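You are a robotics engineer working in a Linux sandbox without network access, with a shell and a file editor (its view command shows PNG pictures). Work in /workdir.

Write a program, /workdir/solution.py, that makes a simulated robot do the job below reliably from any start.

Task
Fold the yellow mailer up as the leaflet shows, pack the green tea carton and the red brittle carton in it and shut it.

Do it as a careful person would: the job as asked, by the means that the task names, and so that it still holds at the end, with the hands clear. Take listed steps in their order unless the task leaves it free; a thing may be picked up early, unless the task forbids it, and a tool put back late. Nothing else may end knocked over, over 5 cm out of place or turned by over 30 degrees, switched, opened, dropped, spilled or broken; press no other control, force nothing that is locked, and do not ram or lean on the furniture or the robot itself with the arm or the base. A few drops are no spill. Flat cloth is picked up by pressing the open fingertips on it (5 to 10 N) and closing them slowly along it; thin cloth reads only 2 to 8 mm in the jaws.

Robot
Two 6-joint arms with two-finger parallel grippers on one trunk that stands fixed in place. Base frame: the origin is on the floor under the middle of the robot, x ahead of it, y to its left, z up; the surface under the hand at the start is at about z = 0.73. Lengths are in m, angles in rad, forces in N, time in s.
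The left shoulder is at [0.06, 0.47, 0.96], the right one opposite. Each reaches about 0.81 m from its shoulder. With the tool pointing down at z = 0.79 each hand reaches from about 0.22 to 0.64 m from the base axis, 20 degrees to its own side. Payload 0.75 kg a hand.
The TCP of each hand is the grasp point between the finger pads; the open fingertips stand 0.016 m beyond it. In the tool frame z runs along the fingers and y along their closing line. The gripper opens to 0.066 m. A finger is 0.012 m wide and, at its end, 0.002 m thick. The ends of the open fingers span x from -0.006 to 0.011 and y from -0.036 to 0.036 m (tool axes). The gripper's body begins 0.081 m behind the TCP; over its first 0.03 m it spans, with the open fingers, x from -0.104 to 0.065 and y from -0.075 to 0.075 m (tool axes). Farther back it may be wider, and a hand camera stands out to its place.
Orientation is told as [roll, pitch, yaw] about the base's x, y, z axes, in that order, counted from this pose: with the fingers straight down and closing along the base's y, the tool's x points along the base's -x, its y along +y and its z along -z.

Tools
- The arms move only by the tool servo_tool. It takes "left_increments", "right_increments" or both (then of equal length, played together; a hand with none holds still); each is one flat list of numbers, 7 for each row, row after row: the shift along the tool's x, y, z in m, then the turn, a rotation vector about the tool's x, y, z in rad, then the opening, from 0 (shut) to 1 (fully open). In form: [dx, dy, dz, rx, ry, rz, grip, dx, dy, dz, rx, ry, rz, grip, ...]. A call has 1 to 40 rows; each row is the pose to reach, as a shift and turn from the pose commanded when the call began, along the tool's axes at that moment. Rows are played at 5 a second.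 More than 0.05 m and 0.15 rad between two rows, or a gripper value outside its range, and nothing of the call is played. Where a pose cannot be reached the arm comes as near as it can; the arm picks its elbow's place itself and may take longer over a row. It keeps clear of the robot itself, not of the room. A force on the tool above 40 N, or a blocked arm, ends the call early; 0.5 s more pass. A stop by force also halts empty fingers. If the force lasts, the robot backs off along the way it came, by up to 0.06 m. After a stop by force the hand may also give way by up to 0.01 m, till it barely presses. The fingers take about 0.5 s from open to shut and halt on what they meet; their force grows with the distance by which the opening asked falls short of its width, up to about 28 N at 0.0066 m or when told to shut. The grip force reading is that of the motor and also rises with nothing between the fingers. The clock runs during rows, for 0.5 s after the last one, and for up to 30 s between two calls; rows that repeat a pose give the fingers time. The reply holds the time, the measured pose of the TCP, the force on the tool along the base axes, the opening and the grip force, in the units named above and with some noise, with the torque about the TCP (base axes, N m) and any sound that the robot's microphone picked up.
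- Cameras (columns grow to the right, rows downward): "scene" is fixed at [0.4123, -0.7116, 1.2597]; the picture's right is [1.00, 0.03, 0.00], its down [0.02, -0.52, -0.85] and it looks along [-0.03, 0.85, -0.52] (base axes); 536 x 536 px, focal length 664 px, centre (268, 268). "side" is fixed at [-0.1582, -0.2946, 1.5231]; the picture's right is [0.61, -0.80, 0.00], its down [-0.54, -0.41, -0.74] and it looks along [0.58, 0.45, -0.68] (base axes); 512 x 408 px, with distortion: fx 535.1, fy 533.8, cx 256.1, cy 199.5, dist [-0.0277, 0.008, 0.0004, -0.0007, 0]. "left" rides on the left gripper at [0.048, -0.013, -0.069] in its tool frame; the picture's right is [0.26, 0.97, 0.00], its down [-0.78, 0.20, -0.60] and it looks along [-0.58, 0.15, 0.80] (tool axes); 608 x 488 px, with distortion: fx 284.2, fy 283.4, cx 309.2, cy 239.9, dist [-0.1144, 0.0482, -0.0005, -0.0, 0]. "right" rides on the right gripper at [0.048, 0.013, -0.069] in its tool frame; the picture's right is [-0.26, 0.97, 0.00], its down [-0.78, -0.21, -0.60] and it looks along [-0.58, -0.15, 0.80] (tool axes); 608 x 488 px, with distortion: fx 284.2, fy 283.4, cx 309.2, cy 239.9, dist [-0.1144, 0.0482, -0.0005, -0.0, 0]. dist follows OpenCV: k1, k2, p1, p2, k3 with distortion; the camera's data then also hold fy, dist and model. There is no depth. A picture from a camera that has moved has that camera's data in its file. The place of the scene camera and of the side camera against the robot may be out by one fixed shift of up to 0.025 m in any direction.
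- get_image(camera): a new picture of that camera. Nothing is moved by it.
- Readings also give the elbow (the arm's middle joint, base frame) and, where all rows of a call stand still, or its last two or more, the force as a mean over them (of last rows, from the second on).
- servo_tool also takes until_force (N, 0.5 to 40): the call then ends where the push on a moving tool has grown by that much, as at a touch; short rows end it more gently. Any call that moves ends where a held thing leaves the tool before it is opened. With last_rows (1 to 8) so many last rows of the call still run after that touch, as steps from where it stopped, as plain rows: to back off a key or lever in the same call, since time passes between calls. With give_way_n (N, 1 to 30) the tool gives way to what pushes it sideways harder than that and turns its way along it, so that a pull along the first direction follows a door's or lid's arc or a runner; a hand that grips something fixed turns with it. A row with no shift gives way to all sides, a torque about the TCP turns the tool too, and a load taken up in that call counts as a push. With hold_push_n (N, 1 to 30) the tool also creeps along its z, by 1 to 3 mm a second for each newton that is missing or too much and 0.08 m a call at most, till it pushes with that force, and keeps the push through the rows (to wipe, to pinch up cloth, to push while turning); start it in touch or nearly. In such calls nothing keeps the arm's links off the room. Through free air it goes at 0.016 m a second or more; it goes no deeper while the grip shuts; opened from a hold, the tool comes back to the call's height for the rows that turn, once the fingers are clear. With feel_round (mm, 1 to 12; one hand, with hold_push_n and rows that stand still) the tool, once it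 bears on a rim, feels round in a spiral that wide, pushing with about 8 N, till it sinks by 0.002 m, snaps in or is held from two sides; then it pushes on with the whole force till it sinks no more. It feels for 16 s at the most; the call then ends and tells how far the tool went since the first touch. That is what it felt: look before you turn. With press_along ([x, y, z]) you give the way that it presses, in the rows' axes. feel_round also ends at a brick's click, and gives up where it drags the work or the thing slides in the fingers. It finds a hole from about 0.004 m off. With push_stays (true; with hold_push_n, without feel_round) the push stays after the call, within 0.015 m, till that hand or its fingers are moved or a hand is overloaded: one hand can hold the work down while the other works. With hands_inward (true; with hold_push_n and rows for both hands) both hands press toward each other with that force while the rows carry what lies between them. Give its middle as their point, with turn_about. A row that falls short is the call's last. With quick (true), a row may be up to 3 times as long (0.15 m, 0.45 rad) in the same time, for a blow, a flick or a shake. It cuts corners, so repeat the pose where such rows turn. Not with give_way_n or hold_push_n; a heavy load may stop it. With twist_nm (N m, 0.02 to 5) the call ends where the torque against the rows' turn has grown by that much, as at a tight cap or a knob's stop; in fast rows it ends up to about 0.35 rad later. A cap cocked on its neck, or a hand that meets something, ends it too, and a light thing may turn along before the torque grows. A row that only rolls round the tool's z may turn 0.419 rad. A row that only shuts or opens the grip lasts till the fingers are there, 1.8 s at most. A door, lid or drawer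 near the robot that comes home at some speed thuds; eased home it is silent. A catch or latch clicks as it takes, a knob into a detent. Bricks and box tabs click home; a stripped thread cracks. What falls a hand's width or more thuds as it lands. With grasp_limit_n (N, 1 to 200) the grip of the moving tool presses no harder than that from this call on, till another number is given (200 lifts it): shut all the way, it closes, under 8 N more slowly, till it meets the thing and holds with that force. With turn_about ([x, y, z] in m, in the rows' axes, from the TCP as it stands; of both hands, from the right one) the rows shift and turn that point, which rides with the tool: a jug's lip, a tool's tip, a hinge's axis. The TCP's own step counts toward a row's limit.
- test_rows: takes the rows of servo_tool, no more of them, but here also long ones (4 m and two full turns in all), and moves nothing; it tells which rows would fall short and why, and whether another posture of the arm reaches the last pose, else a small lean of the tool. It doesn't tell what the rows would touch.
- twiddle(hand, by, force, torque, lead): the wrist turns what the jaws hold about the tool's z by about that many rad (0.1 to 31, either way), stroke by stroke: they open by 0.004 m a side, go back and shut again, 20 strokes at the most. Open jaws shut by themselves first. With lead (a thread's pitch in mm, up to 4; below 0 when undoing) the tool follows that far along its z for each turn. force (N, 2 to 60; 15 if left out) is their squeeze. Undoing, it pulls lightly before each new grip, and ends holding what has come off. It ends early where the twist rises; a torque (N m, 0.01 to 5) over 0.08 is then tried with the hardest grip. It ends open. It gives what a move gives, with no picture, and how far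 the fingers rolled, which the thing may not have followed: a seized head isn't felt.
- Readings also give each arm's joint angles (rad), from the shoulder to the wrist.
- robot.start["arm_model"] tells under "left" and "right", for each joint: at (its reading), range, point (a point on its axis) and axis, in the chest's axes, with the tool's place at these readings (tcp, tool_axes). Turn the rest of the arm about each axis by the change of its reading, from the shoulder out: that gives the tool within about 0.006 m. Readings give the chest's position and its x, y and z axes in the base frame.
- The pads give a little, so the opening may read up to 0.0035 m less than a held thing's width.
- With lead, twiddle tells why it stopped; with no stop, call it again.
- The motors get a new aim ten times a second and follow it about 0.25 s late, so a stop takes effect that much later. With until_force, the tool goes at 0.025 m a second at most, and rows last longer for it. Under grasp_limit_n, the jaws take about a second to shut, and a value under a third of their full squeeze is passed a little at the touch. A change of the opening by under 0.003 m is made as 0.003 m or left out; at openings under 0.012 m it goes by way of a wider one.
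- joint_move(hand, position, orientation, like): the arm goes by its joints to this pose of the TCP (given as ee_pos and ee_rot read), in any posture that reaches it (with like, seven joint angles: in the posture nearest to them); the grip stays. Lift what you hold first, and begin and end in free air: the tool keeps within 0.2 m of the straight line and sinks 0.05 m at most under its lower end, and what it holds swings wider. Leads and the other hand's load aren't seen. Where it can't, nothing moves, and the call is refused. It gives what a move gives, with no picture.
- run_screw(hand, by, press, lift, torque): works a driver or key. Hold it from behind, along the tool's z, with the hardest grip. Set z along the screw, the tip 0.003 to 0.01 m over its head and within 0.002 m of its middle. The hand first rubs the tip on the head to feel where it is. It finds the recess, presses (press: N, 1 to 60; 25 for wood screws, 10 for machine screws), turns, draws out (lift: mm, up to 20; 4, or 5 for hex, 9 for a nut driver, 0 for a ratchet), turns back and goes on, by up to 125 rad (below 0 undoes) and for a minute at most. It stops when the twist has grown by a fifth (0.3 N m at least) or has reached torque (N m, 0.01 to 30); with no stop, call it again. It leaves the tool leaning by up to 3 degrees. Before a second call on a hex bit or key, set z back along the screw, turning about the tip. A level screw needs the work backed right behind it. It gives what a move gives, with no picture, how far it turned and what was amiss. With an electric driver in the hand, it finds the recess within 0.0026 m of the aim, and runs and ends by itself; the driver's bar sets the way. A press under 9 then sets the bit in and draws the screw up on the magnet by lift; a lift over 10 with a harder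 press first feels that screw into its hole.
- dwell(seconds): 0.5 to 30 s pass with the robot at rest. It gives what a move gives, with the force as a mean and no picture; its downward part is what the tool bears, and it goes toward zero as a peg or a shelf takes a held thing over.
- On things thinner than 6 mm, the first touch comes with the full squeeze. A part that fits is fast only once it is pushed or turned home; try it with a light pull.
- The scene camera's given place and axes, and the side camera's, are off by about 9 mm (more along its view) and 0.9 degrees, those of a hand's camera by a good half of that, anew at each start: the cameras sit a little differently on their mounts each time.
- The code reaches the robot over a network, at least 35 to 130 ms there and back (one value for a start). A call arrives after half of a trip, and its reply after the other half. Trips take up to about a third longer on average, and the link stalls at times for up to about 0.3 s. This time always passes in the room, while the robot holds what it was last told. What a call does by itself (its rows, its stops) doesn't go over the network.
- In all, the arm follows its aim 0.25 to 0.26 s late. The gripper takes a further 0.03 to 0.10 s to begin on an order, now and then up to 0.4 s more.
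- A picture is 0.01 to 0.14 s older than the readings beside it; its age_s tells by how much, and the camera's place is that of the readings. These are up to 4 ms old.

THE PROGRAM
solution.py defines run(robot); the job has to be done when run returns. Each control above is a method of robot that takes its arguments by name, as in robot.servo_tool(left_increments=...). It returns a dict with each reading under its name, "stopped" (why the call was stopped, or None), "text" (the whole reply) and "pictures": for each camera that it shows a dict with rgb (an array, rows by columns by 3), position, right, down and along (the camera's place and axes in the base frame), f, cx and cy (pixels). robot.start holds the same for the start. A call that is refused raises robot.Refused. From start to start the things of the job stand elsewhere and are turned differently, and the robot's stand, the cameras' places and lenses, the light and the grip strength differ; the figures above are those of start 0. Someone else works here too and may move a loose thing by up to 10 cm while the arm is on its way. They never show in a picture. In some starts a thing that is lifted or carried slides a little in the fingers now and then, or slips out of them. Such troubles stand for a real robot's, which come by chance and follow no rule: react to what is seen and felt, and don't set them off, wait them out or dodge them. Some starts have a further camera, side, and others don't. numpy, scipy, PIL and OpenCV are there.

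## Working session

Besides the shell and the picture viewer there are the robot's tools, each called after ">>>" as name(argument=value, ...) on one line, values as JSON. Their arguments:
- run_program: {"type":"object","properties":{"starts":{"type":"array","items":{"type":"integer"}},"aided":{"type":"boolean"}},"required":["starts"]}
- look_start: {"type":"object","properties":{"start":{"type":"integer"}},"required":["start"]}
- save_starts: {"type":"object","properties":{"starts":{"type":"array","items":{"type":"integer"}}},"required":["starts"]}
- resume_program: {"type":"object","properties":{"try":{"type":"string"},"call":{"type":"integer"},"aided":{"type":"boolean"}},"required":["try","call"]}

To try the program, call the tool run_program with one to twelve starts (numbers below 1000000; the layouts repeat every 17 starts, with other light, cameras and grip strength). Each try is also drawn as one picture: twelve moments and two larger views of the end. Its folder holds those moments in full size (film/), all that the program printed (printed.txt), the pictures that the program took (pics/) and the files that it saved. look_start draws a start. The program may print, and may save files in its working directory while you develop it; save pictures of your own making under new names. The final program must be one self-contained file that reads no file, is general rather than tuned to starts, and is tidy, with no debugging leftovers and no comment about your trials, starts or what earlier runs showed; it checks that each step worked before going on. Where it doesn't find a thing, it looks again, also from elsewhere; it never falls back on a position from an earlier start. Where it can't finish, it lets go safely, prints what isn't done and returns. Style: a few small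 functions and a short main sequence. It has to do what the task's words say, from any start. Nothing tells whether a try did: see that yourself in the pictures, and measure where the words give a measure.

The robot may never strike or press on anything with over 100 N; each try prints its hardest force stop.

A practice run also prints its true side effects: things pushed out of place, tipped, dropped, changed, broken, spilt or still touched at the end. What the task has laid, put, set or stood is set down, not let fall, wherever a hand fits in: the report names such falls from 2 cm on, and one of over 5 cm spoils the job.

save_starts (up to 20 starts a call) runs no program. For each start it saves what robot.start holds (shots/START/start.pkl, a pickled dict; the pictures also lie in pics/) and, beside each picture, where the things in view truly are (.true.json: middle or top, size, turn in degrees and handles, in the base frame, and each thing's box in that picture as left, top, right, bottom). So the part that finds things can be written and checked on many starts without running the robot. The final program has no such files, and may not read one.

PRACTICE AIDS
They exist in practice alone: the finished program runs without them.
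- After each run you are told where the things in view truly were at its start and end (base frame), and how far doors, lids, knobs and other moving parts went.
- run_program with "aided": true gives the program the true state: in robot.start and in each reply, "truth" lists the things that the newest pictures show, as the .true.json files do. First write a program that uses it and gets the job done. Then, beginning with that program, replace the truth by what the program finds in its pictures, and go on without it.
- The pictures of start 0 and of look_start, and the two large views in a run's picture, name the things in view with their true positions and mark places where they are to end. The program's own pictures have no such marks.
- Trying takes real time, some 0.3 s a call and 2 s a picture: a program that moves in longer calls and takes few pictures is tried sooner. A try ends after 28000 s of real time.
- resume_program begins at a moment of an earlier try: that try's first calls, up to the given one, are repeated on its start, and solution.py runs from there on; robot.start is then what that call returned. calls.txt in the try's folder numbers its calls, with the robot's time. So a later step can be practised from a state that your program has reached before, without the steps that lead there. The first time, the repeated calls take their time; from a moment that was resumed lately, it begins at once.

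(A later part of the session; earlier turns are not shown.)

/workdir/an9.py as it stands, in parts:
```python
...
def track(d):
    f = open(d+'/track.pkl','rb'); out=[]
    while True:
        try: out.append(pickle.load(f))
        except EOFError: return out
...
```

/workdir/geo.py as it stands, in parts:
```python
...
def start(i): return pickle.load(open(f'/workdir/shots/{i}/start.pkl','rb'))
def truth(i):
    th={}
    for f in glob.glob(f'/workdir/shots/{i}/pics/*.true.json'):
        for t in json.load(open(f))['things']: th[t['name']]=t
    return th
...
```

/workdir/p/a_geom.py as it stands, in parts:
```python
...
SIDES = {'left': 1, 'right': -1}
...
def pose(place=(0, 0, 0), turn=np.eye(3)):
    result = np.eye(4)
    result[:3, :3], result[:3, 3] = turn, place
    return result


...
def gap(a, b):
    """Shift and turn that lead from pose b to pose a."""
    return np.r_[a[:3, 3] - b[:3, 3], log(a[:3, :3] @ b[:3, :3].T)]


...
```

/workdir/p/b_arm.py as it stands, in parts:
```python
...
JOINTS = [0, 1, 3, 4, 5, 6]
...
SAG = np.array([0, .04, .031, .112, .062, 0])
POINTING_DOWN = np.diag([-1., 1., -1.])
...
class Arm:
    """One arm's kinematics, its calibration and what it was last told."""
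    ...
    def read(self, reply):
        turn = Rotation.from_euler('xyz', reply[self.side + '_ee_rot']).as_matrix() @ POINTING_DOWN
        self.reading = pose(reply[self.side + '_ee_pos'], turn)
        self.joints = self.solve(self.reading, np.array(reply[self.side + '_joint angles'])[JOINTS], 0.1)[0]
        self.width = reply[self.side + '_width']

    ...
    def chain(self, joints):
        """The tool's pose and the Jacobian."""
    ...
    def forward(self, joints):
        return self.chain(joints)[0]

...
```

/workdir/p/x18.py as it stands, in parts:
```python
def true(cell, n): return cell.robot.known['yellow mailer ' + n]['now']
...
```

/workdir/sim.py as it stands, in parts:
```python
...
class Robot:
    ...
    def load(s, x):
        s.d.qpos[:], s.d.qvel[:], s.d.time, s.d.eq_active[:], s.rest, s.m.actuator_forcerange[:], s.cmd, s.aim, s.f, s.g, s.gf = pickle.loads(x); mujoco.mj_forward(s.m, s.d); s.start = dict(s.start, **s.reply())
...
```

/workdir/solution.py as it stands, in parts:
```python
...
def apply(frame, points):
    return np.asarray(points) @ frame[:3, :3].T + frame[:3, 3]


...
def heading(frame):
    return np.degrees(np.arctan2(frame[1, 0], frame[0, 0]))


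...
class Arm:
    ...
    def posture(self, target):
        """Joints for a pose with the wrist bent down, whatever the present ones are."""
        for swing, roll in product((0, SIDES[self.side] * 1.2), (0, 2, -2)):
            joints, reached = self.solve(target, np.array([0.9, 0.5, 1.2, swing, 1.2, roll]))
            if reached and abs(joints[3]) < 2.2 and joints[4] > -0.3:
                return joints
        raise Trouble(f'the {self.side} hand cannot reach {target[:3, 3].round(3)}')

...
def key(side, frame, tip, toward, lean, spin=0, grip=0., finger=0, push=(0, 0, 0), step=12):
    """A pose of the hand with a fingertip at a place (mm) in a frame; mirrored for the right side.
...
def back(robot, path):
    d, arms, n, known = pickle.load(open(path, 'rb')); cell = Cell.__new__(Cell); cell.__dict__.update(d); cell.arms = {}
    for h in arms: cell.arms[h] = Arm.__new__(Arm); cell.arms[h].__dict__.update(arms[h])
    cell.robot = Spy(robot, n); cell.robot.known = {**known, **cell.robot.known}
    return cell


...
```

```bash
cd /workdir && ./lg 053_start34 6 6 | cut -c1-170; echo; ./lg 053_start39 6 6 | cut -c1-170
```

```text
## 6 fold the left side
130 t223 pinch err -2,0,0 w2 F 0,-2,4 | 384,124 -1 | FW 89 BW 79 LBE -1.1 RBE -1.1
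133 t236 ear over err 0,0,-2 w0 F -4,3,2 | 384,124 -1 | BW 73 LBE 157
136 t251 ear over err -1,3,-3 w0 F 1,0,-4 | 384,124 -1 | LFE 153 LBE 91
141   SEE 108 0.54 385,122,0 moved -2,0,0 vs 1,-2,1 FW 90 BW 73
143 t261 lifted err 0,1,-1 w66 F -5,1,3 | 381,83 0 tilt 6 | LFE 89 ROW 2.3
144 t264 down err 1,0,-1 w66 F -5,1,3 | 385,122 -1 | LOW 7.8 LWT 3.8 LIW 3.4
145 t271 up err 3,4,0 w66 F -5,7,4 | 385,122 -1 | LOW 90 LWT 27 LIW 12
150   SEE 102 0.56 385,121,-1 moved 0,-1,0 vs 0,-1,0 
155   SEE 188 0.62 386,121,-1 moved 1,0,0 vs 0,-2,0 FW 86(90)
156 t287 back held err 1,0,1 w2 F 5,4,7 | 386,122 -1 | FW 87 BW 87 LOW? 48 LWT 11 LIW 1.4
TEXT 158 ['stopped in row 15 (left hand): the held thing left the tool']
160 t303 squeeze err 2,-2,5 w8 F 0,1,-5 | 385,121 -1 | LOW 90 LWT 71 LIW 109
162 t306 slid err 4,-2,5 w9 F 2,-1,-3 | 386,121 -1 | 
163 t308 squeeze err 3,-2,5 w9 F 1,0,1 | 386,121 -1 | 
165 t311 slid err 6,-3,6 w9 F 4,-4,0 | 388,121 -1 | 
166 t314 out err 3,-3,8 w27 F 0,2,-5 | 387,120 -1 | 
168 t325 seated err 2,-2,8 w0 F 0,2,-5 | 386,122 -1 | 
     anchored left 2,-2,9,-12,-17,-2
174   SEE 229 0.72 387,120,-1 moved 1,0,0 vs 1,-2,0 LWT 88(70) LIW 92(109)
Trouble: the left tabs have not clicked home.
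174 t330 TROUBLE  | 386,122 -1 | ROW 0.2
     anchored right 3,-1,15,20,-24,-8
187   SEE 231 0.71 387,120,-1 moved 0,-1,0 vs 1,-2,0 LWT 61(70) LIW 88(109)
188 t352 pinch err 0,1,0 w2 F 2,2,4 | 387,122 -1 | FW 89
194   SEE 186 0.62 387,121,0 moved 1,1,0 vs 0,-1,1 LWT 59(70) LIW 79(109)
195 t364 back held err 1,1,2 w2 F -4,-4,14 | 387,123 -1 | 
198 t378 squeeze err 0,0,0 w8 F 0,1,0 | 387,122 0 | FW 87
200 t381 slid err 2,0,0 w9 F 2,-1,1 | 387,123 -1 | 
201 t383 squeeze err 1,0,0 w8 F -1,2,0 | 387,123 -1 | 
203 t387 slid err 2,0,0 w9 F 2,-2,0 | 388,123 -1 | 
204 t389 out err 0,0,0 w27 F 0,1,-5 | 388,123 -1 | 
206 t401 seated err 0,0,0 w0 F 1,2,-4 | 388,121 -1 | 
211   SEE 209 0.72 389,120,0 moved 1,-1,0 vs 1,-1,1 BW 82(87) LWT 89(70) LIW 91(109)
Trouble: the left tabs have not clicked home.
211 t405 TROUBLE  | 388,121 -1 | 
223   SEE 224 0.71 388,120,0 moved 0,0,0 vs 0,-1,1 LWT 60(70) LIW 87(109)
224 t428 pinch err 0,1,1 w2 F 1,0,5 | 388,122 -1 | FW 89 BW 82
230   SEE 178 0.63 388,121,0 moved 0,1,0 vs 1,-1,0 LWT 59(69) LIW 79(109)
231 t440 back held err 1,0,2 w2 F 6,5,6 | 389,123 -1 | BW 87
234 t454 squeeze err -1,-1,0 w9 F 0,1,1 | 388,122 0 | FW 86 LIW 111
236 t457 slid err 0,-1,0 w9 F 1,1,-1 | 388,122 -1 | 
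237 t459 squeeze err 1,-1,1 w8 F 0,1,0 | 388,122 0 | 
239 t462 slid err 1,-1,1 w9 F 1,2,0 | 388,122 0 | LIW 109
240 t464 out err 0,0,1 w26 F -1,1,-5 | 388,122 0 | 
242 t476 seated err 0,-1,2 w0 F 0,1,-5 | 386,122 0 | 
247   SEE 217 0.73 387,121,0 moved -2,0,1 vs 1,-1,0 BW 82(87) LWT 89(70) LIW 91(109)
Trouble: the left tabs have not clicked home.
247 t480 TROUBLE  | 386,122 0 | 
259   SEE 236 0.73 386,121,0 moved 0,0,0 vs 0,-1,0 LWT 87(70) LIW 93(109)
260 t504 pinch err -1,0,0 w2 F -1,-2,4 | 385,123 0 | FW 89 BW 82
266   SEE 201 0.68 385,122,0 moved -1,1,0 vs 1,-1,0 LWT 86(70) LIW 94(109)
267 t515 back held err 2,0,2 w2 F 9,8,6 | 386,123 0 | BW 87
270 t528 squeeze err -1,-2,1 w8 F -3,2,1 | 385,122 0 | FW 86
272 t532 slid err 0,-2,0 w9 F 1,0,0 | 386,122 0 | 
273 t533 squeeze err 0,-2,0 w9 F 0,0,1 | 385,122 0 | 
275 t537 slid err 0,-2,0 w9 F 0,0,0 | 385,122 0 | 
276 t539 out err 0,0,1 w26 F -2,1,-5 | 385,122 0 | LWT 73 LIW 106
TEXT 278 ['heard: click, click']
278 t551 seated err -1,1,1 w0 F 0,1,-5 | 382,123 0 | LWT 88 LIW 91
283   SEE 224 0.73 383,122,1 moved -2,0,0 vs 1,-1,1 LOW 84(90)

## 6 fold the left side
126 t227 pinch err -2,0,-2 w2 F -4,-5,4 | 385,119 0 | FW 89 BW 78 LBE -0.9 RBE -0.9
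129 t240 ear over err 0,0,0 w0 F -4,3,3 | 385,119 0 | BW 73 LBE 157
132 t255 ear over err 1,2,-1 w0 F 2,0,-1 | 385,119 0 | LFE 152 LBE 91
137   SEE 138 0.61 386,120,0 moved 0,0,0 vs 1,1,0 FW 90 BW 73
139 t265 lifted err 0,0,-1 w66 F -4,2,2 | 385,79 0 tilt 6 | LFE 88 ROW 2.3 RWT 2.0
140 t268 down err 1,0,-1 w66 F -4,1,1 | 389,116 0 | LOW 7.8 LWT 3.8 LIW 3.4
141 t275 up err 5,3,1 w66 F -4,6,4 | 389,116 0 | LFE 90 LOW 90 LWT 27 LIW 12
146   SEE 135 0.62 390,118,0 moved 3,-2,-1 vs 1,1,0 LWT 8(12)
151   SEE 209 0.66 391,118,0 moved 2,0,0 vs 2,2,1 FW 86(90)
152 t291 back held err 0,0,2 w2 F 9,7,5 | 392,116 -1 | FW 87 BW 88 LFE? 88 LOW? 48 LWT 12 LIW 1.4
TEXT 154 ['stopped in row 15 (left hand): the held thing left the tool']
156 t306 squeeze err 1,-2,5 w8 F -1,3,-3 | 391,116 -1 | LOW 90 LWT 70 LIW 110
158 t310 slid err 2,-2,4 w9 F 3,-1,-4 | 393,116 -1 | 
159 t312 squeeze err 2,-2,4 w9 F 0,0,0 | 393,116 -1 | 
161 t315 slid err 3,-2,5 w9 F 1,1,0 | 394,115 -1 | 
162 t317 out err 3,-3,9 w27 F 0,0,-5 | 394,115 -1 tilt 1 | 
164 t330 seated err 1,-3,8 w0 F 0,0,-4 | 394,115 -1 | 
     anchored left 1,-3,9,-12,-13,-9
170   SEE 241 0.74 395,117,-1 moved 3,-1,0 vs 1,2,0 LWT 89(70) LIW 92(109)
Trouble: the left tabs have not clicked home.
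170 t334 TROUBLE  | 394,115 -1 | ROW 0.3
     anchored right 2,-1,14,17,-22,-4
183   SEE 229 0.74 395,116,-1 moved 0,-1,0 vs 1,1,0 LWT 55(70) LIW 86(109)
184 t358 pinch err -1,1,1 w2 F 0,-1,5 | 395,116 -1 | FW 89 BW 82
190   SEE 216 0.69 382,117,-1 moved 5,-3,-1 vs 2,1,0 BW 82 LWT 57(69) LIW 80(109)
191 t370 back held err 1,0,0 w2 F 8,6,6 | 384,115 -1 | BW 87
194 t383 squeeze err -1,-2,1 w9 F -2,2,0 | 384,115 -2 | 
196 t386 slid err 0,-2,0 w9 F 3,-2,0 | 384,115 -2 | 
197 t388 squeeze err -1,-2,1 w9 F 0,0,-3 | 383,115 -2 | 
199 t392 slid err 1,-2,1 w9 F 1,-1,-2 | 384,115 -2 | 
200 t394 out err 1,0,1 w26 F 0,0,-5 | 383,115 -2 | 
202 t406 seated err 0,-2,0 w0 F 0,1,-5 | 382,114 -1 | 
207   SEE 227 0.73 383,116,-1 moved 1,-1,0 vs 1,2,0 BW 82(88) LWT 88(70) LIW 91(109)
Trouble: the left tabs have not clicked home.
207 t410 TROUBLE  | 382,114 -1 | 
219   SEE 244 0.73 384,115,-1 moved 0,-1,0 vs 2,1,0 LWT 53(70) LIW 86(109)
220 t434 pinch err -1,1,0 w2 F 2,3,3 | 383,115 -2 | BW 82
226   SEE 214 0.69 385,117,-1 moved 1,2,0 vs 2,2,0 LWT 58(69) LIW 79(109)
227 t446 back held err 0,-1,1 w2 F 8,7,5 | 385,115 -2 | BW 88
230 t459 squeeze err -1,-2,1 w9 F 0,0,0 | 385,114 -2 | 
232 t462 slid err 1,-2,0 w9 F 1,-2,-1 | 386,115 -2 | 
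233 t464 squeeze err -1,-2,0 w8 F 0,1,0 | 385,115 -2 | 
235 t468 slid err 1,-2,0 w9 F 2,-1,0 | 386,115 -3 | 
236 t470 out err 2,0,0 w27 F 0,2,-6 | 385,115 -2 | 
238 t482 seated err 0,-1,0 w0 F 1,0,-4 | 383,115 -2 | FW 87
243   SEE 227 0.74 385,118,-2 moved 0,1,0 vs 2,3,0 BW 82(88) LOW 83(90) LWT 94(70) LIW 88(109)
Trouble: the left tabs have not clicked home.
243 t486 TROUBLE  | 383,115 -2 | 
255   SEE 228 0.72 384,116,-1 moved 0,-2,0 vs 1,1,1 LOW 89 LWT 61(70) LIW 88(109)
256 t510 pinch err -1,-1,1 w2 F -3,-5,4 | 383,116 -1 | FW 89 BW 82
262   SEE 211 0.68 385,117,-1 moved 1,1,0 vs 2,1,0 LWT 61(69) LIW 75(109)
263 t521 back held err 1,0,2 w2 F 8,7,6 | 387,116 -2 | BW 88
266 t535 squeeze err -1,-2,1 w9 F 0,1,0 | 386,115 -2 | FW 87
268 t538 slid err -1,-2,1 w8 F 0,0,0 | 387,115 -2 | 
269 t540 squeeze err -1,-2,1 w8 F 1,-1,0 | 386,115 -2 | 
271 t544 slid err 0,-2,1 w9 F 2,-2,0 | 387,116 -2 | LWT 72 LIW 108
272 t546 out err 1,-3,3 w27 F 4,-3,-4 | 386,115 -2 | LIW 106
TEXT 274 ['heard: click, click']
274 t558 seated err 0,0,2 w0 F 0,0,-5 | 386,115 -2 | LWT 89 LIW 90
279   SEE 234 0.75 387,117,-2 moved 1,-1,0 vs 1,2,0
```

```bash
cd /workdir && for s in 35 36 37 38 41 42 43 46 48 49; do echo "== $s"; ./lg 053_start$s 6 7 | grep "squeeze\|slid\|out err\|seated\|TEXT\|##" | sed -E 's/\| [0-9]+,[0-9]+ -?[0-9]+ \|//; s/^[0-9]+ t[0-9]+ //; s/TEXT [0-9]+ //; s/stopped in row/row/; s/: the held thing left the tool/ LT/; s/ F -?[0-9]+,-?[0-9]+,-?[0-9]+//; s/ +/ /g; s/## ([0-9]).*/\n#\1/' | tr '\n' ';' | sed 's/#7/\n#7/'; echo; done;  for s in 34 39; do ./lg 053_start$s 7 7 | grep "squeeze\|slid\|out err\|seated\|TEXT" | cut -c1-120; done
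```

```text
== 35
;#6;squeeze err 1,-2,3 w8 LBE 90 LOW 90 LWT 72 LIW 109;slid err 2,-2,3 w8 ;squeeze err 2,-2,3 w8 ;slid err 2,-2,3 w8 ;out err 0,-1,1 w26 LWT 74 LIW 105;['heard: click, click'];seated err -2,-1,1 w0 LWT 89 LIW 90;;
#7;squeeze err 2,1,6 w8 RBE 90 RWT 73 RIW 107;['heard: click, click'];slid err 1,-1,-4 w9 RWT 81 RIW 100;out err 0,0,0 w26 ;seated err -2,-1,-2 w0 RWT 90 RIW 89;
== 36
;#6;squeeze err 2,-2,3 w8 LBE 90 LOW 90 LWT 71 LIW 109;slid err 2,-2,3 w8 ;squeeze err 3,-2,3 w8 LWT 75 LIW 106;slid err 2,-2,3 w9 ;out err 0,0,2 w27 LIW 103;['heard: click, click'];seated err 1,-2,-1 w0 BW? 85 LWT 86 LIW 94;;
#7;squeeze err 6,0,8 w8 RWT 73 RIW 107;['heard: click, click'];slid err 3,-2,-6 w9 RWT 81 RIW 99;out err 0,1,-2 w26 ;seated err -2,1,-3 w0 RWT 90 RIW 89;
== 37
;#6;['row 15 (left hand) LT'];['row 1 (left hand) LT'];squeeze err 2,-4,4 w8 LFE 90 LBE 90 LOW 90 LWT 79 LIW 101;slid err 4,-3,5 w9 ;['heard: click, click'];squeeze err 3,-4,6 w9 ;slid err 5,-3,6 w9 ;out err 4,-3,8 w27 LIW 99;seated err 4,-4,9 w0 FW 88 LWT 87 LIW 92;;
#7;squeeze err 2,3,6 w8 RWT 70 RIW 110;slid err 2,3,6 w8 ;squeeze err 1,2,3 w8 RWT 75 RIW 105;['heard: click, click'];slid err 1,2,1 w9 RWT 80 RIW 100;out err 0,0,-3 w26 ;seated err -2,0,-2 w0 RWT 89 RIW 90;
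== 38
;#6;['row 15 (left hand) LT'];squeeze err 3,-2,3 w8 LFE 90 LBE 90 LOW 90 LWT 71 LIW 109 ROW 0.3;slid err 4,-2,4 w9 ;squeeze err 2,-2,4 w9 LWT 75 LIW 105;slid err 4,-2,4 w9 ;out err 3,-3,6 w26 | 369,118 3 tilt 2 | LIW 103 ROW 2.2;['heard: click, click'];seated err 1,-3,8 w0 LWT 83 LIW 96;;
#7;squeeze err 5,0,6 w8 RWT 71 RIW 109;['heard: click, click'];slid err 2,-3,-6 w9 RWT 81 RIW 100;out err 0,-1,-3 w27 ;seated err -2,0,-3 w0 RWT 90 RIW 90;
== 41
;#6;['row 15 (left hand) LT'];squeeze err 1,-3,6 w9 LOW 90 LWT 70 LIW 110;slid err 3,-3,5 w9 ;squeeze err 4,-4,6 w8 FW 87 LBE 90 LWT 72 LIW 108;slid err 4,-3,5 w9 ;out err 2,-4,8 w27 LWT 74 LIW 105;['heard: click, click'];seated err 0,-2,9 w0 LWT 86 LIW 93;;
#7;squeeze err 3,1,6 w9 RBE 90 RWT 70 RIW 110;['heard: click, click'];slid err 3,0,0 w9 RWT 81 RIW 100;out err 0,-1,-3 w27 ;seated err -2,0,-3 w0 RWT 89 RIW 90;
== 42

== 43
;#6;['row 15 (left hand) LT'];['row 1 (left hand) LT'];squeeze err 1,-2,4 w9 LOW 90 LWT 70 LIW 110;slid err 2,-2,4 w8 ;squeeze err 2,-3,4 w8 LWT 74 LIW 106;slid err 4,-2,5 w9 ;out err 2,-3,8 w27 | 379,116 -1 tilt 1 | LIW 104;['heard: click, click'];seated err 2,-1,7 w0 LWT 85 LIW 94;;
#7;squeeze err 4,1,6 w8 RBE 90 RWT 72 RIW 108;['heard: click, click'];slid err 2,-2,-6 w9 BW 89 RWT 81 RIW 99;out err 1,-1,-3 w26 ;seated err -1,0,-4 w0 RWT 90 RIW 90;
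== 46
;#6;squeeze err 2,-1,3 w8 LFE 90 LBE 90 LOW 90 LWT 70 LIW 110;slid err 1,-1,2 w9 LWT 79 LIW 102;squeeze err 1,-2,2 w8 ;slid err 2,-1,2 w9 ;out err 1,0,1 w27 ;['heard: click, click'];seated err -1,-1,1 w0 LWT 89 LIW 90;;
#7;squeeze err 3,1,6 w8 RWT 70 RIW 110;slid err 3,1,6 w8 ;squeeze err 2,1,4 w8 ;['heard: click, click'];slid err 2,1,2 w9 BW 89 RWT 80 RIW 100;out err 0,-1,-2 w26 ;seated err -1,0,-3 w0 RWT 89 RIW 91;
== 48
;#6;squeeze err 2,-1,4 w8 LBE 90 LOW 90 LWT 73 LIW 107;['heard: click, click'];slid err 2,-1,1 w9 LWT 80 LIW 100;out err 3,0,1 w26 ;seated err 0,0,0 w0 LWT 90 LIW 90;;
#7;['row 13 (right hand) LT'];squeeze err 3,1,7 w8 RWT 71 RIW 109;slid err 5,1,6 w9 RWT 78 RIW 102;squeeze err 7,2,8 w8 | 398,119 1 tilt 1 | ;slid err 7,2,6 w9 ;out err 3,3,11 w26 | 398,119 1 tilt 1 | RIW 100;['heard: click, click'];seated err 2,2,13 w0 RWT 85 RIW 95;
== 49
;#6;squeeze err 0,-7,5 w9 LOW 90 LWT 72 LIW 108 RLW 0.7;['heard: click, click'];slid err 0,-6,2 w9 LWT 81 LIW 100;out err 0,1,0 w26 ;seated err -1,-1,2 w0 LWT 89 LIW 90;;
#7;squeeze err 2,3,6 w9 RWT 71 RIW 109;['heard: click, click'];slid err 2,3,4 w9 RWT 80 RIW 100;out err 0,-1,-3 w26 ;seated err -2,2,-3 w0 RWT 90 RIW 90;
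307 t630 squeeze err 5,2,8 w8 F -4,-10,2 | 383,123 2 | RWT 73 RIW 108
TEXT 309 ['heard: click, click']
309 t633 slid err 1,-2,-7 w9 F -2,-5,-3 | 381,120 0 | BW 89 RWT 82 RIW 99
310 t635 out err 0,0,-2 w26 F 2,0,-4 | 381,120 0 | 
312 t647 seated err 0,0,-3 w0 F 0,0,-4 | 381,119 0 | RWT 90 RIW 90
303 t638 squeeze err 4,1,7 w8 F -5,-12,3 | 387,117 0 | RBE 90 RWT 71 RIW 109
TEXT 305 ['heard: click, click']
305 t641 slid err 2,-1,-5 w9 F 1,0,-2 | 387,115 -2 | RWT 81 RIW 99
306 t643 out err -1,0,-4 w26 F 0,0,-5 | 386,115 -2 | 
308 t655 seated err -3,-2,-3 w0 F 1,1,-4 | 385,113 -2 | BW 89 RWT 90 RIW 90
```

```bash
cd /workdir && cat > an16.py <<'E'
import sys,pickle,glob,numpy as np
for s,a,b,side in [x.split(':') for x in sys.argv[2:]]:
    for f in sorted(glob.glob(f'runs/{sys.argv[1]}_start{s}/survey*.pkl')):
        n=int(f[-7:-4])
        if int(a)<=n<=int(b):
            T=pickle.load(open(f,'rb'))['truth']; g=lambda k:T[k]; wt,iw=g(side+' wall top'),g(side+' inner wall')
            print(s,n,' '.join(f'{k[:9]} {T.get(side+" "+k,T.get(k)):.1f}' for k in ('outer wall','wall top','inner wall','front ear','back ear','front wall','back wall')), 'tab y %.2f'%(93.2-6.7*np.sin(np.radians(wt))-66*np.sin(np.radians(180-wt-iw))))
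E
python3 an16.py 053 34:170:290:left 39:168:285:left 35:165:200:left 46:165:200:left 38:155:180:left; python3 - <<'E'
import pickle
d=pickle.load(open('/workdir/shots/0/start.pkl','rb'))
import json,glob
t=json.load(open(glob.glob('/workdir/shots/0/pics/*scene.true.json')[0]))
for x in (t if isinstance(t,list) else t.get('things',t)):
    if 'inner' in str(x) or 'wall top' in str(x) or x.get('name')=='yellow mailer': print(x)
E
```

```text
34 174 outer wal 89.8 wall top 69.5 inner wal 109.0 front ear 89.5 back ear 89.5 front wal 86.6 back wall 87.2 tab y 85.20
34 187 outer wal 89.8 wall top 69.5 inner wal 109.0 front ear 89.5 back ear 89.5 front wal 86.6 back wall 87.2 tab y 85.20
34 194 outer wal 89.9 wall top 69.5 inner wal 109.0 front ear 89.5 back ear 89.5 front wal 89.0 back wall 87.0 tab y 85.20
34 211 outer wal 89.8 wall top 69.5 inner wal 109.1 front ear 89.5 back ear 89.5 front wal 86.8 back wall 86.6 tab y 85.31
34 223 outer wal 89.8 wall top 69.5 inner wal 109.1 front ear 89.5 back ear 89.5 front wal 86.8 back wall 82.5 tab y 85.31
34 230 outer wal 89.9 wall top 69.4 inner wal 109.1 front ear 89.5 back ear 89.5 front wal 89.1 back wall 82.4 tab y 85.20
34 247 outer wal 89.8 wall top 69.5 inner wal 109.1 front ear 89.5 back ear 89.5 front wal 86.3 back wall 87.4 tab y 85.31
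34 259 outer wal 89.8 wall top 69.5 inner wal 109.1 front ear 89.5 back ear 89.5 front wal 86.3 back wall 82.4 tab y 85.31
34 266 outer wal 89.9 wall top 69.5 inner wal 109.1 front ear 89.5 back ear 89.5 front wal 89.4 back wall 82.4 tab y 85.31
34 283 outer wal 89.6 wall top 88.3 inner wal 91.1 front ear 89.5 back ear 89.5 front wal 86.5 back wall 87.4 tab y 85.81
39 170 outer wal 89.9 wall top 69.5 inner wal 109.1 front ear 89.5 back ear 89.5 front wal 86.5 back wall 87.4 tab y 85.31
39 183 outer wal 89.9 wall top 69.5 inner wal 109.1 front ear 89.5 back ear 89.5 front wal 86.5 back wall 87.4 tab y 85.31
39 190 outer wal 89.9 wall top 69.4 inner wal 109.0 front ear 89.5 back ear 89.5 front wal 89.4 back wall 82.4 tab y 85.09
39 207 outer wal 89.8 wall top 69.5 inner wal 109.1 front ear 89.5 back ear 89.5 front wal 87.6 back wall 87.7 tab y 85.31
39 219 outer wal 89.8 wall top 69.5 inner wal 109.1 front ear 89.5 back ear 89.5 front wal 87.6 back wall 82.4 tab y 85.31
39 226 outer wal 89.9 wall top 69.4 inner wal 109.1 front ear 89.5 back ear 89.5 front wal 89.0 back wall 82.4 tab y 85.20
39 243 outer wal 89.8 wall top 69.5 inner wal 109.1 front ear 89.5 back ear 89.5 front wal 87.1 back wall 87.5 tab y 85.31
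39 255 outer wal 89.8 wall top 69.5 inner wal 109.1 front ear 89.5 back ear 89.5 front wal 87.1 back wall 82.4 tab y 85.31
39 262 outer wal 89.9 wall top 69.4 inner wal 109.1 front ear 89.5 back ear 89.5 front wal 89.2 back wall 82.4 tab y 85.20
39 279 outer wal 89.6 wall top 89.4 inner wal 90.0 front ear 89.5 back ear 89.5 front wal 86.6 back wall 87.5 tab y 85.81
35 172 outer wal 47.7 wall top 13.2 inner wal 1.4 front ear 88.6 back ear 93.0 front wal 90.4 back wall 72.4 tab y 75.03
35 177 outer wal 47.6 wall top 13.2 inner wal 1.4 front ear 88.6 back ear 93.0 front wal 90.4 back wall 72.4 tab y 75.03
35 194 outer wal 89.6 wall top 89.1 inner wal 90.3 front ear 89.5 back ear 89.5 front wal 86.7 back wall 87.3 tab y 85.81
46 168 outer wal 47.6 wall top 10.7 inner wal 1.4 front ear 86.7 back ear 92.2 front wal 90.1 back wall 71.5 tab y 78.12
46 173 outer wal 47.6 wall top 10.7 inner wal 1.4 front ear 86.7 back ear 92.1 front wal 90.1 back wall 71.5 tab y 78.12
46 190 outer wal 89.6 wall top 88.9 inner wal 90.5 front ear 89.5 back ear 89.5 front wal 86.0 back wall 87.1 tab y 85.81
38 158 outer wal 89.6 wall top 83.0 inner wal 96.3 front ear 89.5 back ear 89.5 front wal 87.4 back wall 87.2 tab y 85.74
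38 171 outer wal 89.6 wall top 83.0 inner wal 96.3 front ear 89.5 back ear 89.5 front wal 89.6 back wall 88.0 tab y 85.74
38 180 outer wal 89.6 wall top 83.0 inner wal 96.3 front ear 89.5 back ear 89.5 front wal 90.3 back wall 88.0 tab y 85.74
{'name': 'yellow mailer', 'centre': [0.307, 0.149, 0.731], 'size': [0.186, 0.113, 0.003], 'yaw': -114.0, 'tilt': 0, 'foot_top_z': [0.73, 0.733], 'box': [164, 223, 290, 297]}
{'name': 'yellow mailer right wall top', 'centre': [0.242, 0.001, 0.731], 'moves': 'turns', 'axis': [-0.92, 0.4, 0.0], 'pivot': [0.243, 0.004, 0.731], 'now': 0.0, 'shut_open': [90.0, 0.0], 'box': [137, 301, 207, 324]}
{'name': 'yellow mailer right inner wall', 'centre': [0.227, -0.032, 0.731], 'handles': [[0.218, -0.054, 0.731]], 'moves': 'turns', 'axis': [-0.92, 0.4, 0.0], 'pivot': [0.24, -0.002, 0.731], 'now': 0.0, 'shut_open': [90.0, 0.0], 'box': [108, 303, 205, 352]}
{'name': 'yellow mailer left inner wall', 'centre': [0.386, 0.329, 0.731], 'handles': [[0.396, 0.351, 0.731]], 'moves': 'turns', 'axis': [0.92, -0.4, 0.0], 'pivot': [0.373, 0.3, 0.731], 'now': 0.0, 'shut_open': [90.0, 0.0], 'box': [249, 193, 319, 219]}
{'name': 'yellow mailer left wall top', 'centre': [0.372, 0.297, 0.731], 'moves': 'turns', 'axis': [0.92, -0.4, 0.0], 'pivot': [0.371, 0.294, 0.731], 'now': 0.0, 'shut_open': [90.0, 0.0], 'box': [248, 207, 306, 220]}
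```

```bash
cd /workdir && cat > an17.py <<'E'
import sys,glob
for f in sorted(glob.glob('p/[a-b]_*.py')): exec(open(f).read())
import pickle
from an9 import track
np.set_printoptions(precision=0,suppress=True,linewidth=200)
st=pickle.load(open('shots/0/start.pkl','rb'))
for d in sorted(glob.glob('runs/053_start*')):
    T=track(d)
    for i,(n,t,stop,D) in enumerate(T):
        if stop and 'left the tool' in stop:
            print(d[-2:],n,stop[8:30])
            for h in SIDES:
                a=Arm(st,h); v=D[h]
                def rd(v): return pose(v['ee_pos'], Rotation.from_euler('xyz', v['ee_rot']).as_matrix() @ POINTING_DOWN)
                if not v['moved']:
                    print('   hold',h,'cmd-reading',gap(v['command'],rd(v))*1000,'moved at stop',gap(rd(v),rd(T[i-1][3][h]))*1000, 'F', T[i-1][3][h]['contact_force'], v['contact_force'], T[i+3][3][h]['contact_force'])
                    for k in range(i+1,min(i+14,len(T))):
                        w=T[k][3][h]
                        if w['moved']:
                            q=np.array(w['joint angles'])[JOINTS]; print('     later err',T[k][0],gap(a.forward(q+w['offsets']),a.forward(w['goal']))*1000); break
E
python3 an17.py
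```

```text
34 158 in row 15 (left hand):
   hold right cmd-reading [ -7.  -1.  -7. -25.  -4.  11.] moved at stop [-0.  0.  0. -0. -1. -1.] F [4.5, 2.5, 8.6] [0.9, 0.5, -0.8] [0.8, -0.1, -1.2]
     later err 167 [  4.  -0.  12.  22. -18.  -4.]
36 250 in row 8 (right hand):
   hold left cmd-reading [  4.  -1.   9. -11. -26.   3.] moved at stop [-0.  1. -0.  3. -0.  1.] F [4.5, -2.1, -2.4] [-2.1, 1.0, -0.6] [-1.1, -0.9, -4.8]
     later err 251 [ 1. -1.  2. -5. -1.  4.]
37 162 in row 15 (left hand):
   hold right cmd-reading [ -5.  -1.  -7. -17.  -0.  12.] moved at stop [ 0. -1. -0. -2.  2. -0.] F [6.2, 5.3, 6.4] [-3.0, -0.6, 1.3] [0.6, 0.0, -0.3]
     later err 172 [  4.   2.  12.  24. -17.  -3.]
37 163 in row 1 (left hand): 
   hold right cmd-reading [ 0.  0.  0.  0.  0. -1.] moved at stop [-0.  0.  0. -0. -0.  1.] F [-3.0, -0.6, 1.3] [-1.7, -1.4, 0.7] [0.9, -0.1, -0.2]
     later err 172 [  4.   2.  12.  24. -17.  -3.]
38 142 in row 15 (left hand):
   hold right cmd-reading [ -5.  -1.  -7. -23.  -2.  17.] moved at stop [ 0. -1.  0.  0. -1. -2.] F [5.7, 4.7, 6.6] [-1.4, -0.9, 0.6] [0.1, -1.1, 0.0]
     later err 151 [  3.   2.  12.  23. -19.  -3.]
39 154 in row 15 (left hand):
   hold right cmd-reading [ -6.  -1.  -8. -23.   4.  16.] moved at stop [ 0. -0.  0. -0. -0. -2.] F [6.0, 4.1, 8.8] [0.8, 0.5, 0.5] [0.6, -0.2, 1.2]
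     later err 163 [  5.   1.  11.  20. -19.  -4.]
41 161 in row 15 (left hand):
   hold right cmd-reading [ -6.  -2.  -7. -24.   5.   5.] moved at stop [-1.  0.  0.  0.  0.  2.] F [4.9, 3.1, 6.4] [-2.7, -0.8, 0.5] [-0.3, -1.5, 1.1]
     later err 170 [  2.   2.  11.  15. -21.  -1.]
43 148 in row 15 (left hand):
   hold right cmd-reading [ -7.  -2.  -9. -28.   4.   8.] moved at stop [-0. -0. -0.  0.  0.  0.] F [5.0, 3.7, 6.8] [1.2, 0.7, -0.9] [0.3, 0.0, -1.7]
     later err 158 [  3.   2.  11.  24. -19.  -4.]
43 149 in row 1 (left hand): 
   hold right cmd-reading [ 0.  0. -0.  0.  1. -0.] moved at stop [ 0.  0.  0. -0. -1.  0.] F [1.2, 0.7, -0.9] [1.0, 1.0, -1.9] [1.4, -0.2, -0.1]
     later err 158 [  3.   2.  11.  24. -19.  -4.]
48 178 in row 13 (right hand)
   hold left cmd-reading [ -9.   3. -15.  33.  15. -24.] moved at stop [ 0. -0. -0. -0.  2.  1.] F [-3.3, 5.9, 26.4] [-0.7, 0.8, 1.3] [0.7, -0.2, -0.3]
     later err 187 [  0.  -3.   7. -15.  -9.   4.]
```

```bash
cd /workdir && cat > an17.py <<'E'
import sys,glob
for f in sorted(glob.glob('p/[a-b]_*.py')): exec(open(f).read())
import pickle
from an9 import track
np.set_printoptions(precision=0,suppress=True,linewidth=200)
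st=pickle.load(open('shots/0/start.pkl','rb'))
def sag(a,q):
    frame, jacobian = a.chain(q); return SAG*(jacobian[2] + np.cross(0.09 * frame[:3, 2], jacobian[3:].T)[:, 2])
for d in sorted(glob.glob('runs/053_start*')):
    T=track(d)
    for i,(n,t,stop,D) in enumerate(T):
        if stop and not T[i+1][2]:
            print(d[-2:],n,stop[8:50])
            for h in SIDES:
                a=Arm(st,h); v=D[h]; q=np.array(v['joint angles'])[JOINTS]
                s=gap(a.forward(q+sag(a,q)),a.forward(q))*1000; o=[]
                for k in range(i+1,min(i+14,len(T))):
                    w=T[k][3][h]
                    if w['moved'] and w['ee_pos'][2]>.82:
                        q=np.array(w['joint angles'])[JOINTS]; o=gap(a.forward(q+w['offsets']),a.forward(w['goal']))*1000; break
                print('    ',h[0],'sag',s,'later',T[k][0],o)
E
python3 an17.py
```

```text
34 158 in row 15 (left hand): the held thing left
     l sag [  4.  -4.   8. -15. -15.  -1.] later 166 [  3.  -3.   7. -14. -17.  -5.]
     r sag [  5.   4.  18.  26. -20.  -1.] later 167 [  4.  -0.  12.  22. -18.  -4.]
36 250 in row 8 (right hand): the held thing left
     l sag [  4.  -2.   7. -10. -17.   3.] later 251 [ 1. -1.  2. -5. -1.  4.]
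     r sag [  3.   4.  12.  23. -17.  -1.] later 254 [ 1.  1.  3.  9. -7.  1.]
37 163 in row 1 (left hand): the held thing left 
     l sag [  4.  -4.   8. -15. -15.  -2.] later 171 [  3.  -3.   7.  -9. -16.  -5.]
     r sag [  5.   4.  18.  26. -20.  -2.] later 172 [  4.   2.  12.  24. -17.  -3.]
37 305 in row 4 (right hand): the force on the to
     l sag [  1.  -3.   8. -19. -11.  -1.] later 306 [ 4.  2.  1.  3. -6. 18.]
     r sag [  1.   4.  10.  22. -11.   1.] later 309 [  4.  -0.   1.  -4. -11. -10.]
38 142 in row 15 (left hand): the held thing left
     l sag [  4.  -4.   7. -15. -14.  -2.] later 150 [  3.  -3.   7. -11.  -9.  -3.]
     r sag [  5.   4.  17.  26. -19.  -2.] later 151 [  3.   2.  12.  23. -19.  -3.]
39 154 in row 15 (left hand): the held thing left
     l sag [  4.  -4.   8. -15. -16.  -2.] later 162 [  3.  -3.   9. -11. -13.   4.]
     r sag [  5.   4.  18.  26. -20.  -1.] later 163 [  5.   1.  11.  20. -19.  -4.]
41 161 in row 15 (left hand): the held thing left
     l sag [  4.  -4.   8. -15. -15.  -2.] later 169 [  2.  -4.   8. -21. -12.   0.]
     r sag [  5.   4.  17.  26. -20.  -1.] later 170 [  2.   2.  11.  15. -21.  -1.]
43 149 in row 1 (left hand): the held thing left 
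     l sag [  4.  -4.   8. -15. -15.  -2.] later 157 [  2.  -3.   7. -15. -12.  -7.]
     r sag [  5.   4.  18.  26. -20.  -1.] later 158 [  3.   2.  11.  24. -19.  -4.]
48 178 in row 13 (right hand): the held thing lef
     l sag [  4.  -3.   8. -14. -15.   2.] later 187 [  0.  -3.   7. -15.  -9.   4.]
     r sag [  4.   6.  17.  28. -18.   2.] later 186 [ 3.  2. 11. 18. -9.  5.]
```

```bash
cd /workdir && ./lg 053_start42 3 3 | cut -c1-150; ./lg 053_start49 3 3 | cut -c1-150;  ./lg 053_start46 3 3 | cut -c1-150
```

```text
## 3 lift the lid
64   SEE 241 0.85 324,126,-4 moved 1,6,-4 vs 2,0,0 
70   SEE 249 0.85 323,119,-1 moved 0,2,-3 vs 3,0,0 
71 t81 hold err 3,0,3 w0 F -7,-8,25 | 320,119 0 | 
76   SEE 138 0.79 325,120,0 moved 2,0,0 vs 5,1,0 
77 t89 pried err -15,-15,-9 w66 F 0,0,-4 | 320,118 0 | LLW 8.6
82   SEE 150 0.80 323,119,0 moved -2,-1,0 vs 3,1,0 LLW 9
84 t101 hold err 3,2,4 w0 F -3,-10,32 | 321,122 0 | 
89   SEE 176 0.76 325,123,0 moved 2,4,0 vs 4,1,0 
91 t116 swung err -1,1,1 w66 F 3,0,-6 | 328,119 -5 | 
96   SEE 136 0.68 331,121,-5 moved 6,-2,-5 vs 3,2,0 LLW 42
Trouble: the lid has not come up.
96 t119 TROUBLE  | 328,119 -5 | LLW 41
108   SEE 268 0.83 330,119,-5 moved -1,-1,0 vs 2,0,0 
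114   SEE 237 0.83 330,122,-3 moved 0,2,-3 vs 3,1,0 FW 4(0)
115 t150 hold err 2,4,4 w0 F -1,-4,24 | 328,123 -3 | BW 2.1
120   SEE 160 0.77 333,124,-3 moved 3,2,0 vs 5,1,0 
122 t164 swung err 0,-1,2 w66 F 4,0,-3 | 333,119 -6 | 
127   SEE 139 0.69 336,120,-6 moved 4,-4,-4 vs 3,1,0 
Trouble: the lid has not come up.
127 t167 TROUBLE  | 333,119 -6 | LLW 43
139   SEE 266 0.82 336,119,-6 moved -1,-1,0 vs 3,0,0 FW 4(0)
145   SEE 232 0.80 331,121,-3 moved 1,1,-3 vs 3,1,0 FW 5(0)
151   SEE 235 0.82 328,122,-1 moved -1,2,-3 vs 2,1,0 FW 5(0)
152 t205 hold err 1,3,4 w0 F -2,-5,23 | 327,123 -2 | 
157   SEE 163 0.77 332,124,-1 moved 4,3,0 vs 5,1,1 FW 1
159 t219 swung err 0,-1,1 w66 F 4,-1,-6 | 332,120 -5 | 
164   SEE 142 0.69 335,121,-5 moved 4,-4,-4 vs 3,1,0 
Trouble: the lid has not come up.
164 t222 TROUBLE  | 332,120 -5 | 
176   SEE 266 0.82 334,119,-5 moved -1,-1,0 vs 2,0,0 FW 4(0)
182   SEE 234 0.81 330,122,-3 moved 0,2,-3 vs 2,1,0 FW 4(0)
183 t252 hold err 3,4,4 w0 F -3,-3,25 | 330,125 -3 | 
188   SEE 157 0.76 335,126,-3 moved 5,4,0 vs 5,1,0 
190 t267 swung err 0,1,1 w66 F 4,0,-5 | 334,122 -6 | 
195   SEE 142 0.70 337,122,-6 moved 2,-4,-3 vs 3,0,0 
Trouble: the lid has not come up.
195 t270 TROUBLE  | 334,122 -6 | 
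NOT DONE lift the lid
## 3 lift the lid
64   SEE 257 0.87 318,114,4 moved 1,-6,4 vs 5,-3,-1 
70   SEE 255 0.87 319,119,1 moved 2,-4,3 vs 6,-3,-1 
71 t86 hold err 1,0,3 w0 F -3,-4,25 | 313,122 2 | 
76   SEE 139 0.78 320,119,1 moved 1,0,0 vs 7,-3,-1 
77 t94 pried err -1,4,-5 w66 F 2,6,0 | 313,122 2 | LLW 43
82   SEE 150 0.76 319,119,1 moved 0,0,0 vs 6,-3,-1 LLW 18
84 t107 hold err 3,2,4 w0 F -3,-8,28 | 314,125 2 | LLW 17
89   SEE 190 0.77 321,123,1 moved 1,4,0 vs 7,-2,-1 
91 t122 swung err 1,0,0 w66 F 4,-1,-4 | 324,121 -5 | BW 36 LLW 54
96   SEE 156 0.74 330,119,-5 moved 10,-4,-6 vs 6,-2,0 BW 30 LLW 50
Trouble: the lid has not come up.
96 t125 TROUBLE  | 324,121 -5 | BW 30 LLW 50
108   SEE 290 0.82 327,117,-5 moved -3,-2,0 vs 6,-3,0 
114   SEE 257 0.84 328,121,-2 moved -2,1,-2 vs 6,-3,0 
115 t156 hold err 0,4,4 w0 F -4,-6,26 | 323,125 -2 | 
120   SEE 174 0.72 330,123,-2 moved 2,1,0 vs 7,-2,0 
122 t171 swung err 31,27,2 w64 F 12,18,-6 | 309,131 2 tilt 3 | BW 114 lid -3.5 LLW 54 RFE 3.2 RBE -4.3 ROW 3.4 RLW -18
127   SEE 106 0.69 335,117,-9 moved 5,-5,-7 vs 7,-3,-1 BW 60 LLW 56 RLW -0(-18)
## 3 lift the lid
Trouble: the right hand cannot reach [0.497 0.039 0.744].
50 t51 TROUBLE  | 421,152 33 | 
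62   SEE 277 0.80 421,157,34 moved -1,-1,0 vs 0,5,1 
68   SEE 223 0.82 353,119,8 moved 23,-1,8 vs 0,4,1 
74   SEE 228 0.82 332,120,1 moved 7,0,4 vs 0,3,1 
75 t86 hold err 3,-1,4 w0 F -6,-6,26 | 332,117 0 | 
80   SEE 128 0.75 334,120,2 moved 2,0,0 vs 2,3,2 
81 t93 pried err -16,-17,-10 w66 F 1,-1,-4 | 332,117 0 | 
86   SEE 142 0.77 333,120,2 moved -1,0,0 vs 1,3,2 
91   SEE 131 0.77 334,121,2 moved 0,0,0 vs 2,4,2 
92 t103 pried err -3,3,-7 w66 F 5,5,0 | 331,115 1 | LLW 39
97   SEE 140 0.76 332,118,2 moved -2,-2,1 vs 1,3,1 LLW 15
99 t115 hold err 4,1,6 w0 F -2,-9,30 | 332,117 1 | LLW 15
104   SEE 163 0.76 334,121,2 moved 2,3,0 vs 2,4,1 
106 t130 swung err 8,4,2 w66 F 5,1,-6 | 338,115 -3 | BW 105 lid 4.9 LLW 17 RLW -9.9
111   SEE 96 0.67 339,119,-2 moved 5,-2,-4 vs 1,4,1 BW 53
```

```bash
cd /workdir && ./lg 053_start35 1 1 | cut -c1-170; ./lg 053_start39 2 2 | cut -c1-170; ./lg 053_start39 8 9 | cut -c1-220 | head -24; cat > /tmp/a.py <<'E'
exec(open('/workdir/solution.py').read())
class R: start={'t':0}; Refused=Exception
cell=back(R,'runs/053_start46/s3.state'); a=cell.arms['right']; print(np.degrees(a.limits)); print(cell.place[:2,3],heading(cell.place))
for z in (90,50,14,2.6):
  for lean in (42,35,50):
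    k=key('right', pose(apply(cell.place,np.array([0,-130,z])/1000)), (0,0,0), -90, lean, 180)
    try: print(z,lean,k.pose[:3,3],np.degrees(a.posture(k.pose)).round())
    except Trouble as e: print(z,lean,e)
E
python3 /tmp/a.py
```

```text
## 1 put the red carton aside
Trouble: the right hand cannot reach [ 0.554 -0.114  0.753].
34 t37 TROUBLE  | 330,88 9 | 
45   SEE 234 0.82 328,88,9 moved 0,0,0 vs -2,0,0 
55 t58 gripped err 3,-1,0 w43 F -4,-4,3 | 330,88 9 | 
     red 557,-115,730 -34 true 559,-116,739 146 tilt 0
57 t62 set err 3,1,2 w43 F -4,-3,3 | 330,88 9 | 
     red 560,-135,730 0 true 562,-136,738 180 tilt 0
## 2 put the green carton aside
## 8 fetch the red carton
321 t674 gripped err 3,0,0 w0 F -9,-7,3 | 385,113 -2 | 
     red 560,-136,730 0 true 488,-89,738 -177 tilt 0
Trouble: the red brittle carton is not in the fingers.
321 t674 TROUBLE  | 385,113 -2 | 
333   SEE 211 0.74 388,114,-2 moved 2,0,0 vs 3,1,0
341 t695 gripped err -1,-2,-4 w42 F -3,-3,2 | 385,113 -2 | 
     red 488,-87,730 2 true 488,-91,739 -177 tilt 0
343 t700 set err -1,-2,-3 w42 F 2,1,3 | 370,109 -14 | RLW 1.5
     red 335,-115,730 90 true 331,-116,738 -90 tilt 0
## 9 pack the green carton
345 t709 pinch err 1,0,-2 w2 F -5,4,5 | 390,119 -1 | 
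350   SEE 176 0.69 356,66,1 moved 1,6,1 vs 1,1,0
TEXT 360 ["left hand out of reach, approached as far as the arm can: row 7 (row 7: the arm would meet the robot's body; short by 0.003 m and 0.0 rad)"]
Trouble: a pose is out of reach.
360 t728 TROUBLE  | 355,65 1 | 
     anchored left 2,1,3,11,-12,3
     anchored right 3,2,14,22,-25,-6
374   SEE 234 0.74 357,66,1 moved 1,0,0 vs 2,1,0
383   SEE 210 0.71 359,63,-1 moved 2,-3,-2 vs 1,1,1
     in box 0.00 ('-140,444,3', 145)
394 t770 gripped err -5,-2,1 w43 F 0,1,2 | 358,62 -2 | 
     gre 242,524,730 -11 true 239,521,740 169 tilt 0
TEXT 395 ["left hand out of reach, approached as far as the arm can: row 10 (row 10: the arm would meet the robot's body; short by 0.001 m and 0.087 rad)"]
[[-173.854 -102.854    3.146 -173.854 -103.854 -173.854]
 [ 173.854   68.854  176.854  173.854  124.854  173.854]]
[0.421 0.158] 34.11424035760881
90 42 [0.497 0.039 0.832] [41. 59. 47. 40. 52. 21.]
90 35 [0.497 0.041 0.833] [42. 63. 36. 30. 59. 32.]
90 50 [0.497 0.038 0.83 ] [39. 58. 54. 55. 47.  7.]
50 42 [0.497 0.039 0.792] [41. 63. 47. 43. 49. 18.]
50 35 [0.497 0.041 0.793] [42. 66. 37. 31. 56. 29.]
50 50 [0.497 0.038 0.79 ] [39. 62. 54. 58. 45.  3.]
14 42 [0.497 0.039 0.756] [41. 67. 45. 44. 46. 15.]
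14 35 the right hand cannot reach [0.497 0.041 0.757]
14 50 [0.497 0.038 0.754] [39. 67. 52. 60. 43. -0.]
2.6 42 the right hand cannot reach [0.497 0.039 0.744]
2.6 35 the right hand cannot reach [0.497 0.041 0.746]
2.6 50 [0.497 0.038 0.743] [39. 68. 51. 61. 43. -1.]
```

```bash
cd /workdir && ./lg 053_start39 9 9 | cut -c1-200 | tail -14; python3 - <<'E'
import sys; sys.path.insert(0,'src')
from geo import truth
for n in range(17):
    t=truth(n); print(n, *[f"{k[:3]} {t[k]['centre'][0]:.3f} {t[k]['centre'][1]:.3f} {t[k]['yaw']:.0f};" for k in ('green tea carton','red brittle carton')])
E
grep -l "" runs/*_start{5,22}/log.txt; for d in runs/05*_start{5,22}; do ./lg ${d#runs/} 2 2; done 2>/dev/null | cut -c1-150
```

```text
TEXT 429 ["left hand out of reach, approached as far as the arm can: row 2 (row 2: the arm would meet the robot's body; short by 0.008 m and 0.0 rad)"]
Trouble: a pose is out of reach.
429 t813 TROUBLE  | 361,62 -3 | 
     anchored left 1,-1,2,-2,-14,-12
     anchored right -1,1,9,10,-16,-5
443   SEE 219 0.74 362,63,-3 moved 1,0,0 vs 1,1,0
452   SEE 223 0.73 363,61,-4 moved 1,-1,-1 vs 1,0,0
     in box 0.00 False
TEXT 462 ["left hand out of reach, approached as far as the arm can: row 3 (row 3: the arm would meet the robot's body; short by 0.007 m and 0.0 rad)"]
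Trouble: a pose is out of reach.
462 t852 TROUBLE  | 362,61 -4 | 
     anchored left 1,0,4,3,-22,-1
     anchored right -1,0,6,9,-14,-1
NOT DONE pack the green carton
0 gre 0.305 0.492 93; red 0.423 -0.198 137;
1 gre 0.539 0.328 161; red 0.558 -0.118 147;
2 gre 0.317 0.508 -63; red 0.522 -0.138 7;
3 gre 0.513 0.450 78; red 0.407 -0.177 84;
4 gre 0.412 0.495 140; red 0.463 -0.147 -22;
5 gre 0.240 0.523 169; red 0.300 -0.122 178;
6 gre 0.313 0.524 59; red 0.352 -0.150 157;
7 gre 0.455 0.463 60; red 0.383 -0.189 -31;
8 gre 0.439 0.429 14; red 0.325 -0.198 170;
9 gre 0.443 0.508 117; red 0.402 -0.184 43;
10 gre 0.415 0.477 -19; red 0.532 -0.111 18;
11 gre 0.399 0.466 -153; red 0.463 -0.096 91;
12 gre 0.372 0.458 -3; red 0.379 -0.187 64;
13 gre 0.434 0.422 180; red 0.319 -0.181 -143;
14 gre 0.479 0.446 92; red 0.436 -0.113 25;
15 gre 0.341 0.451 115; red 0.550 -0.120 117;
16 gre 0.356 0.514 146; red 0.370 -0.180 -123;
runs/048_start22/log.txt
runs/049_start22/log.txtgrep: runs/*_start5/log.txt: No such file or directory
```

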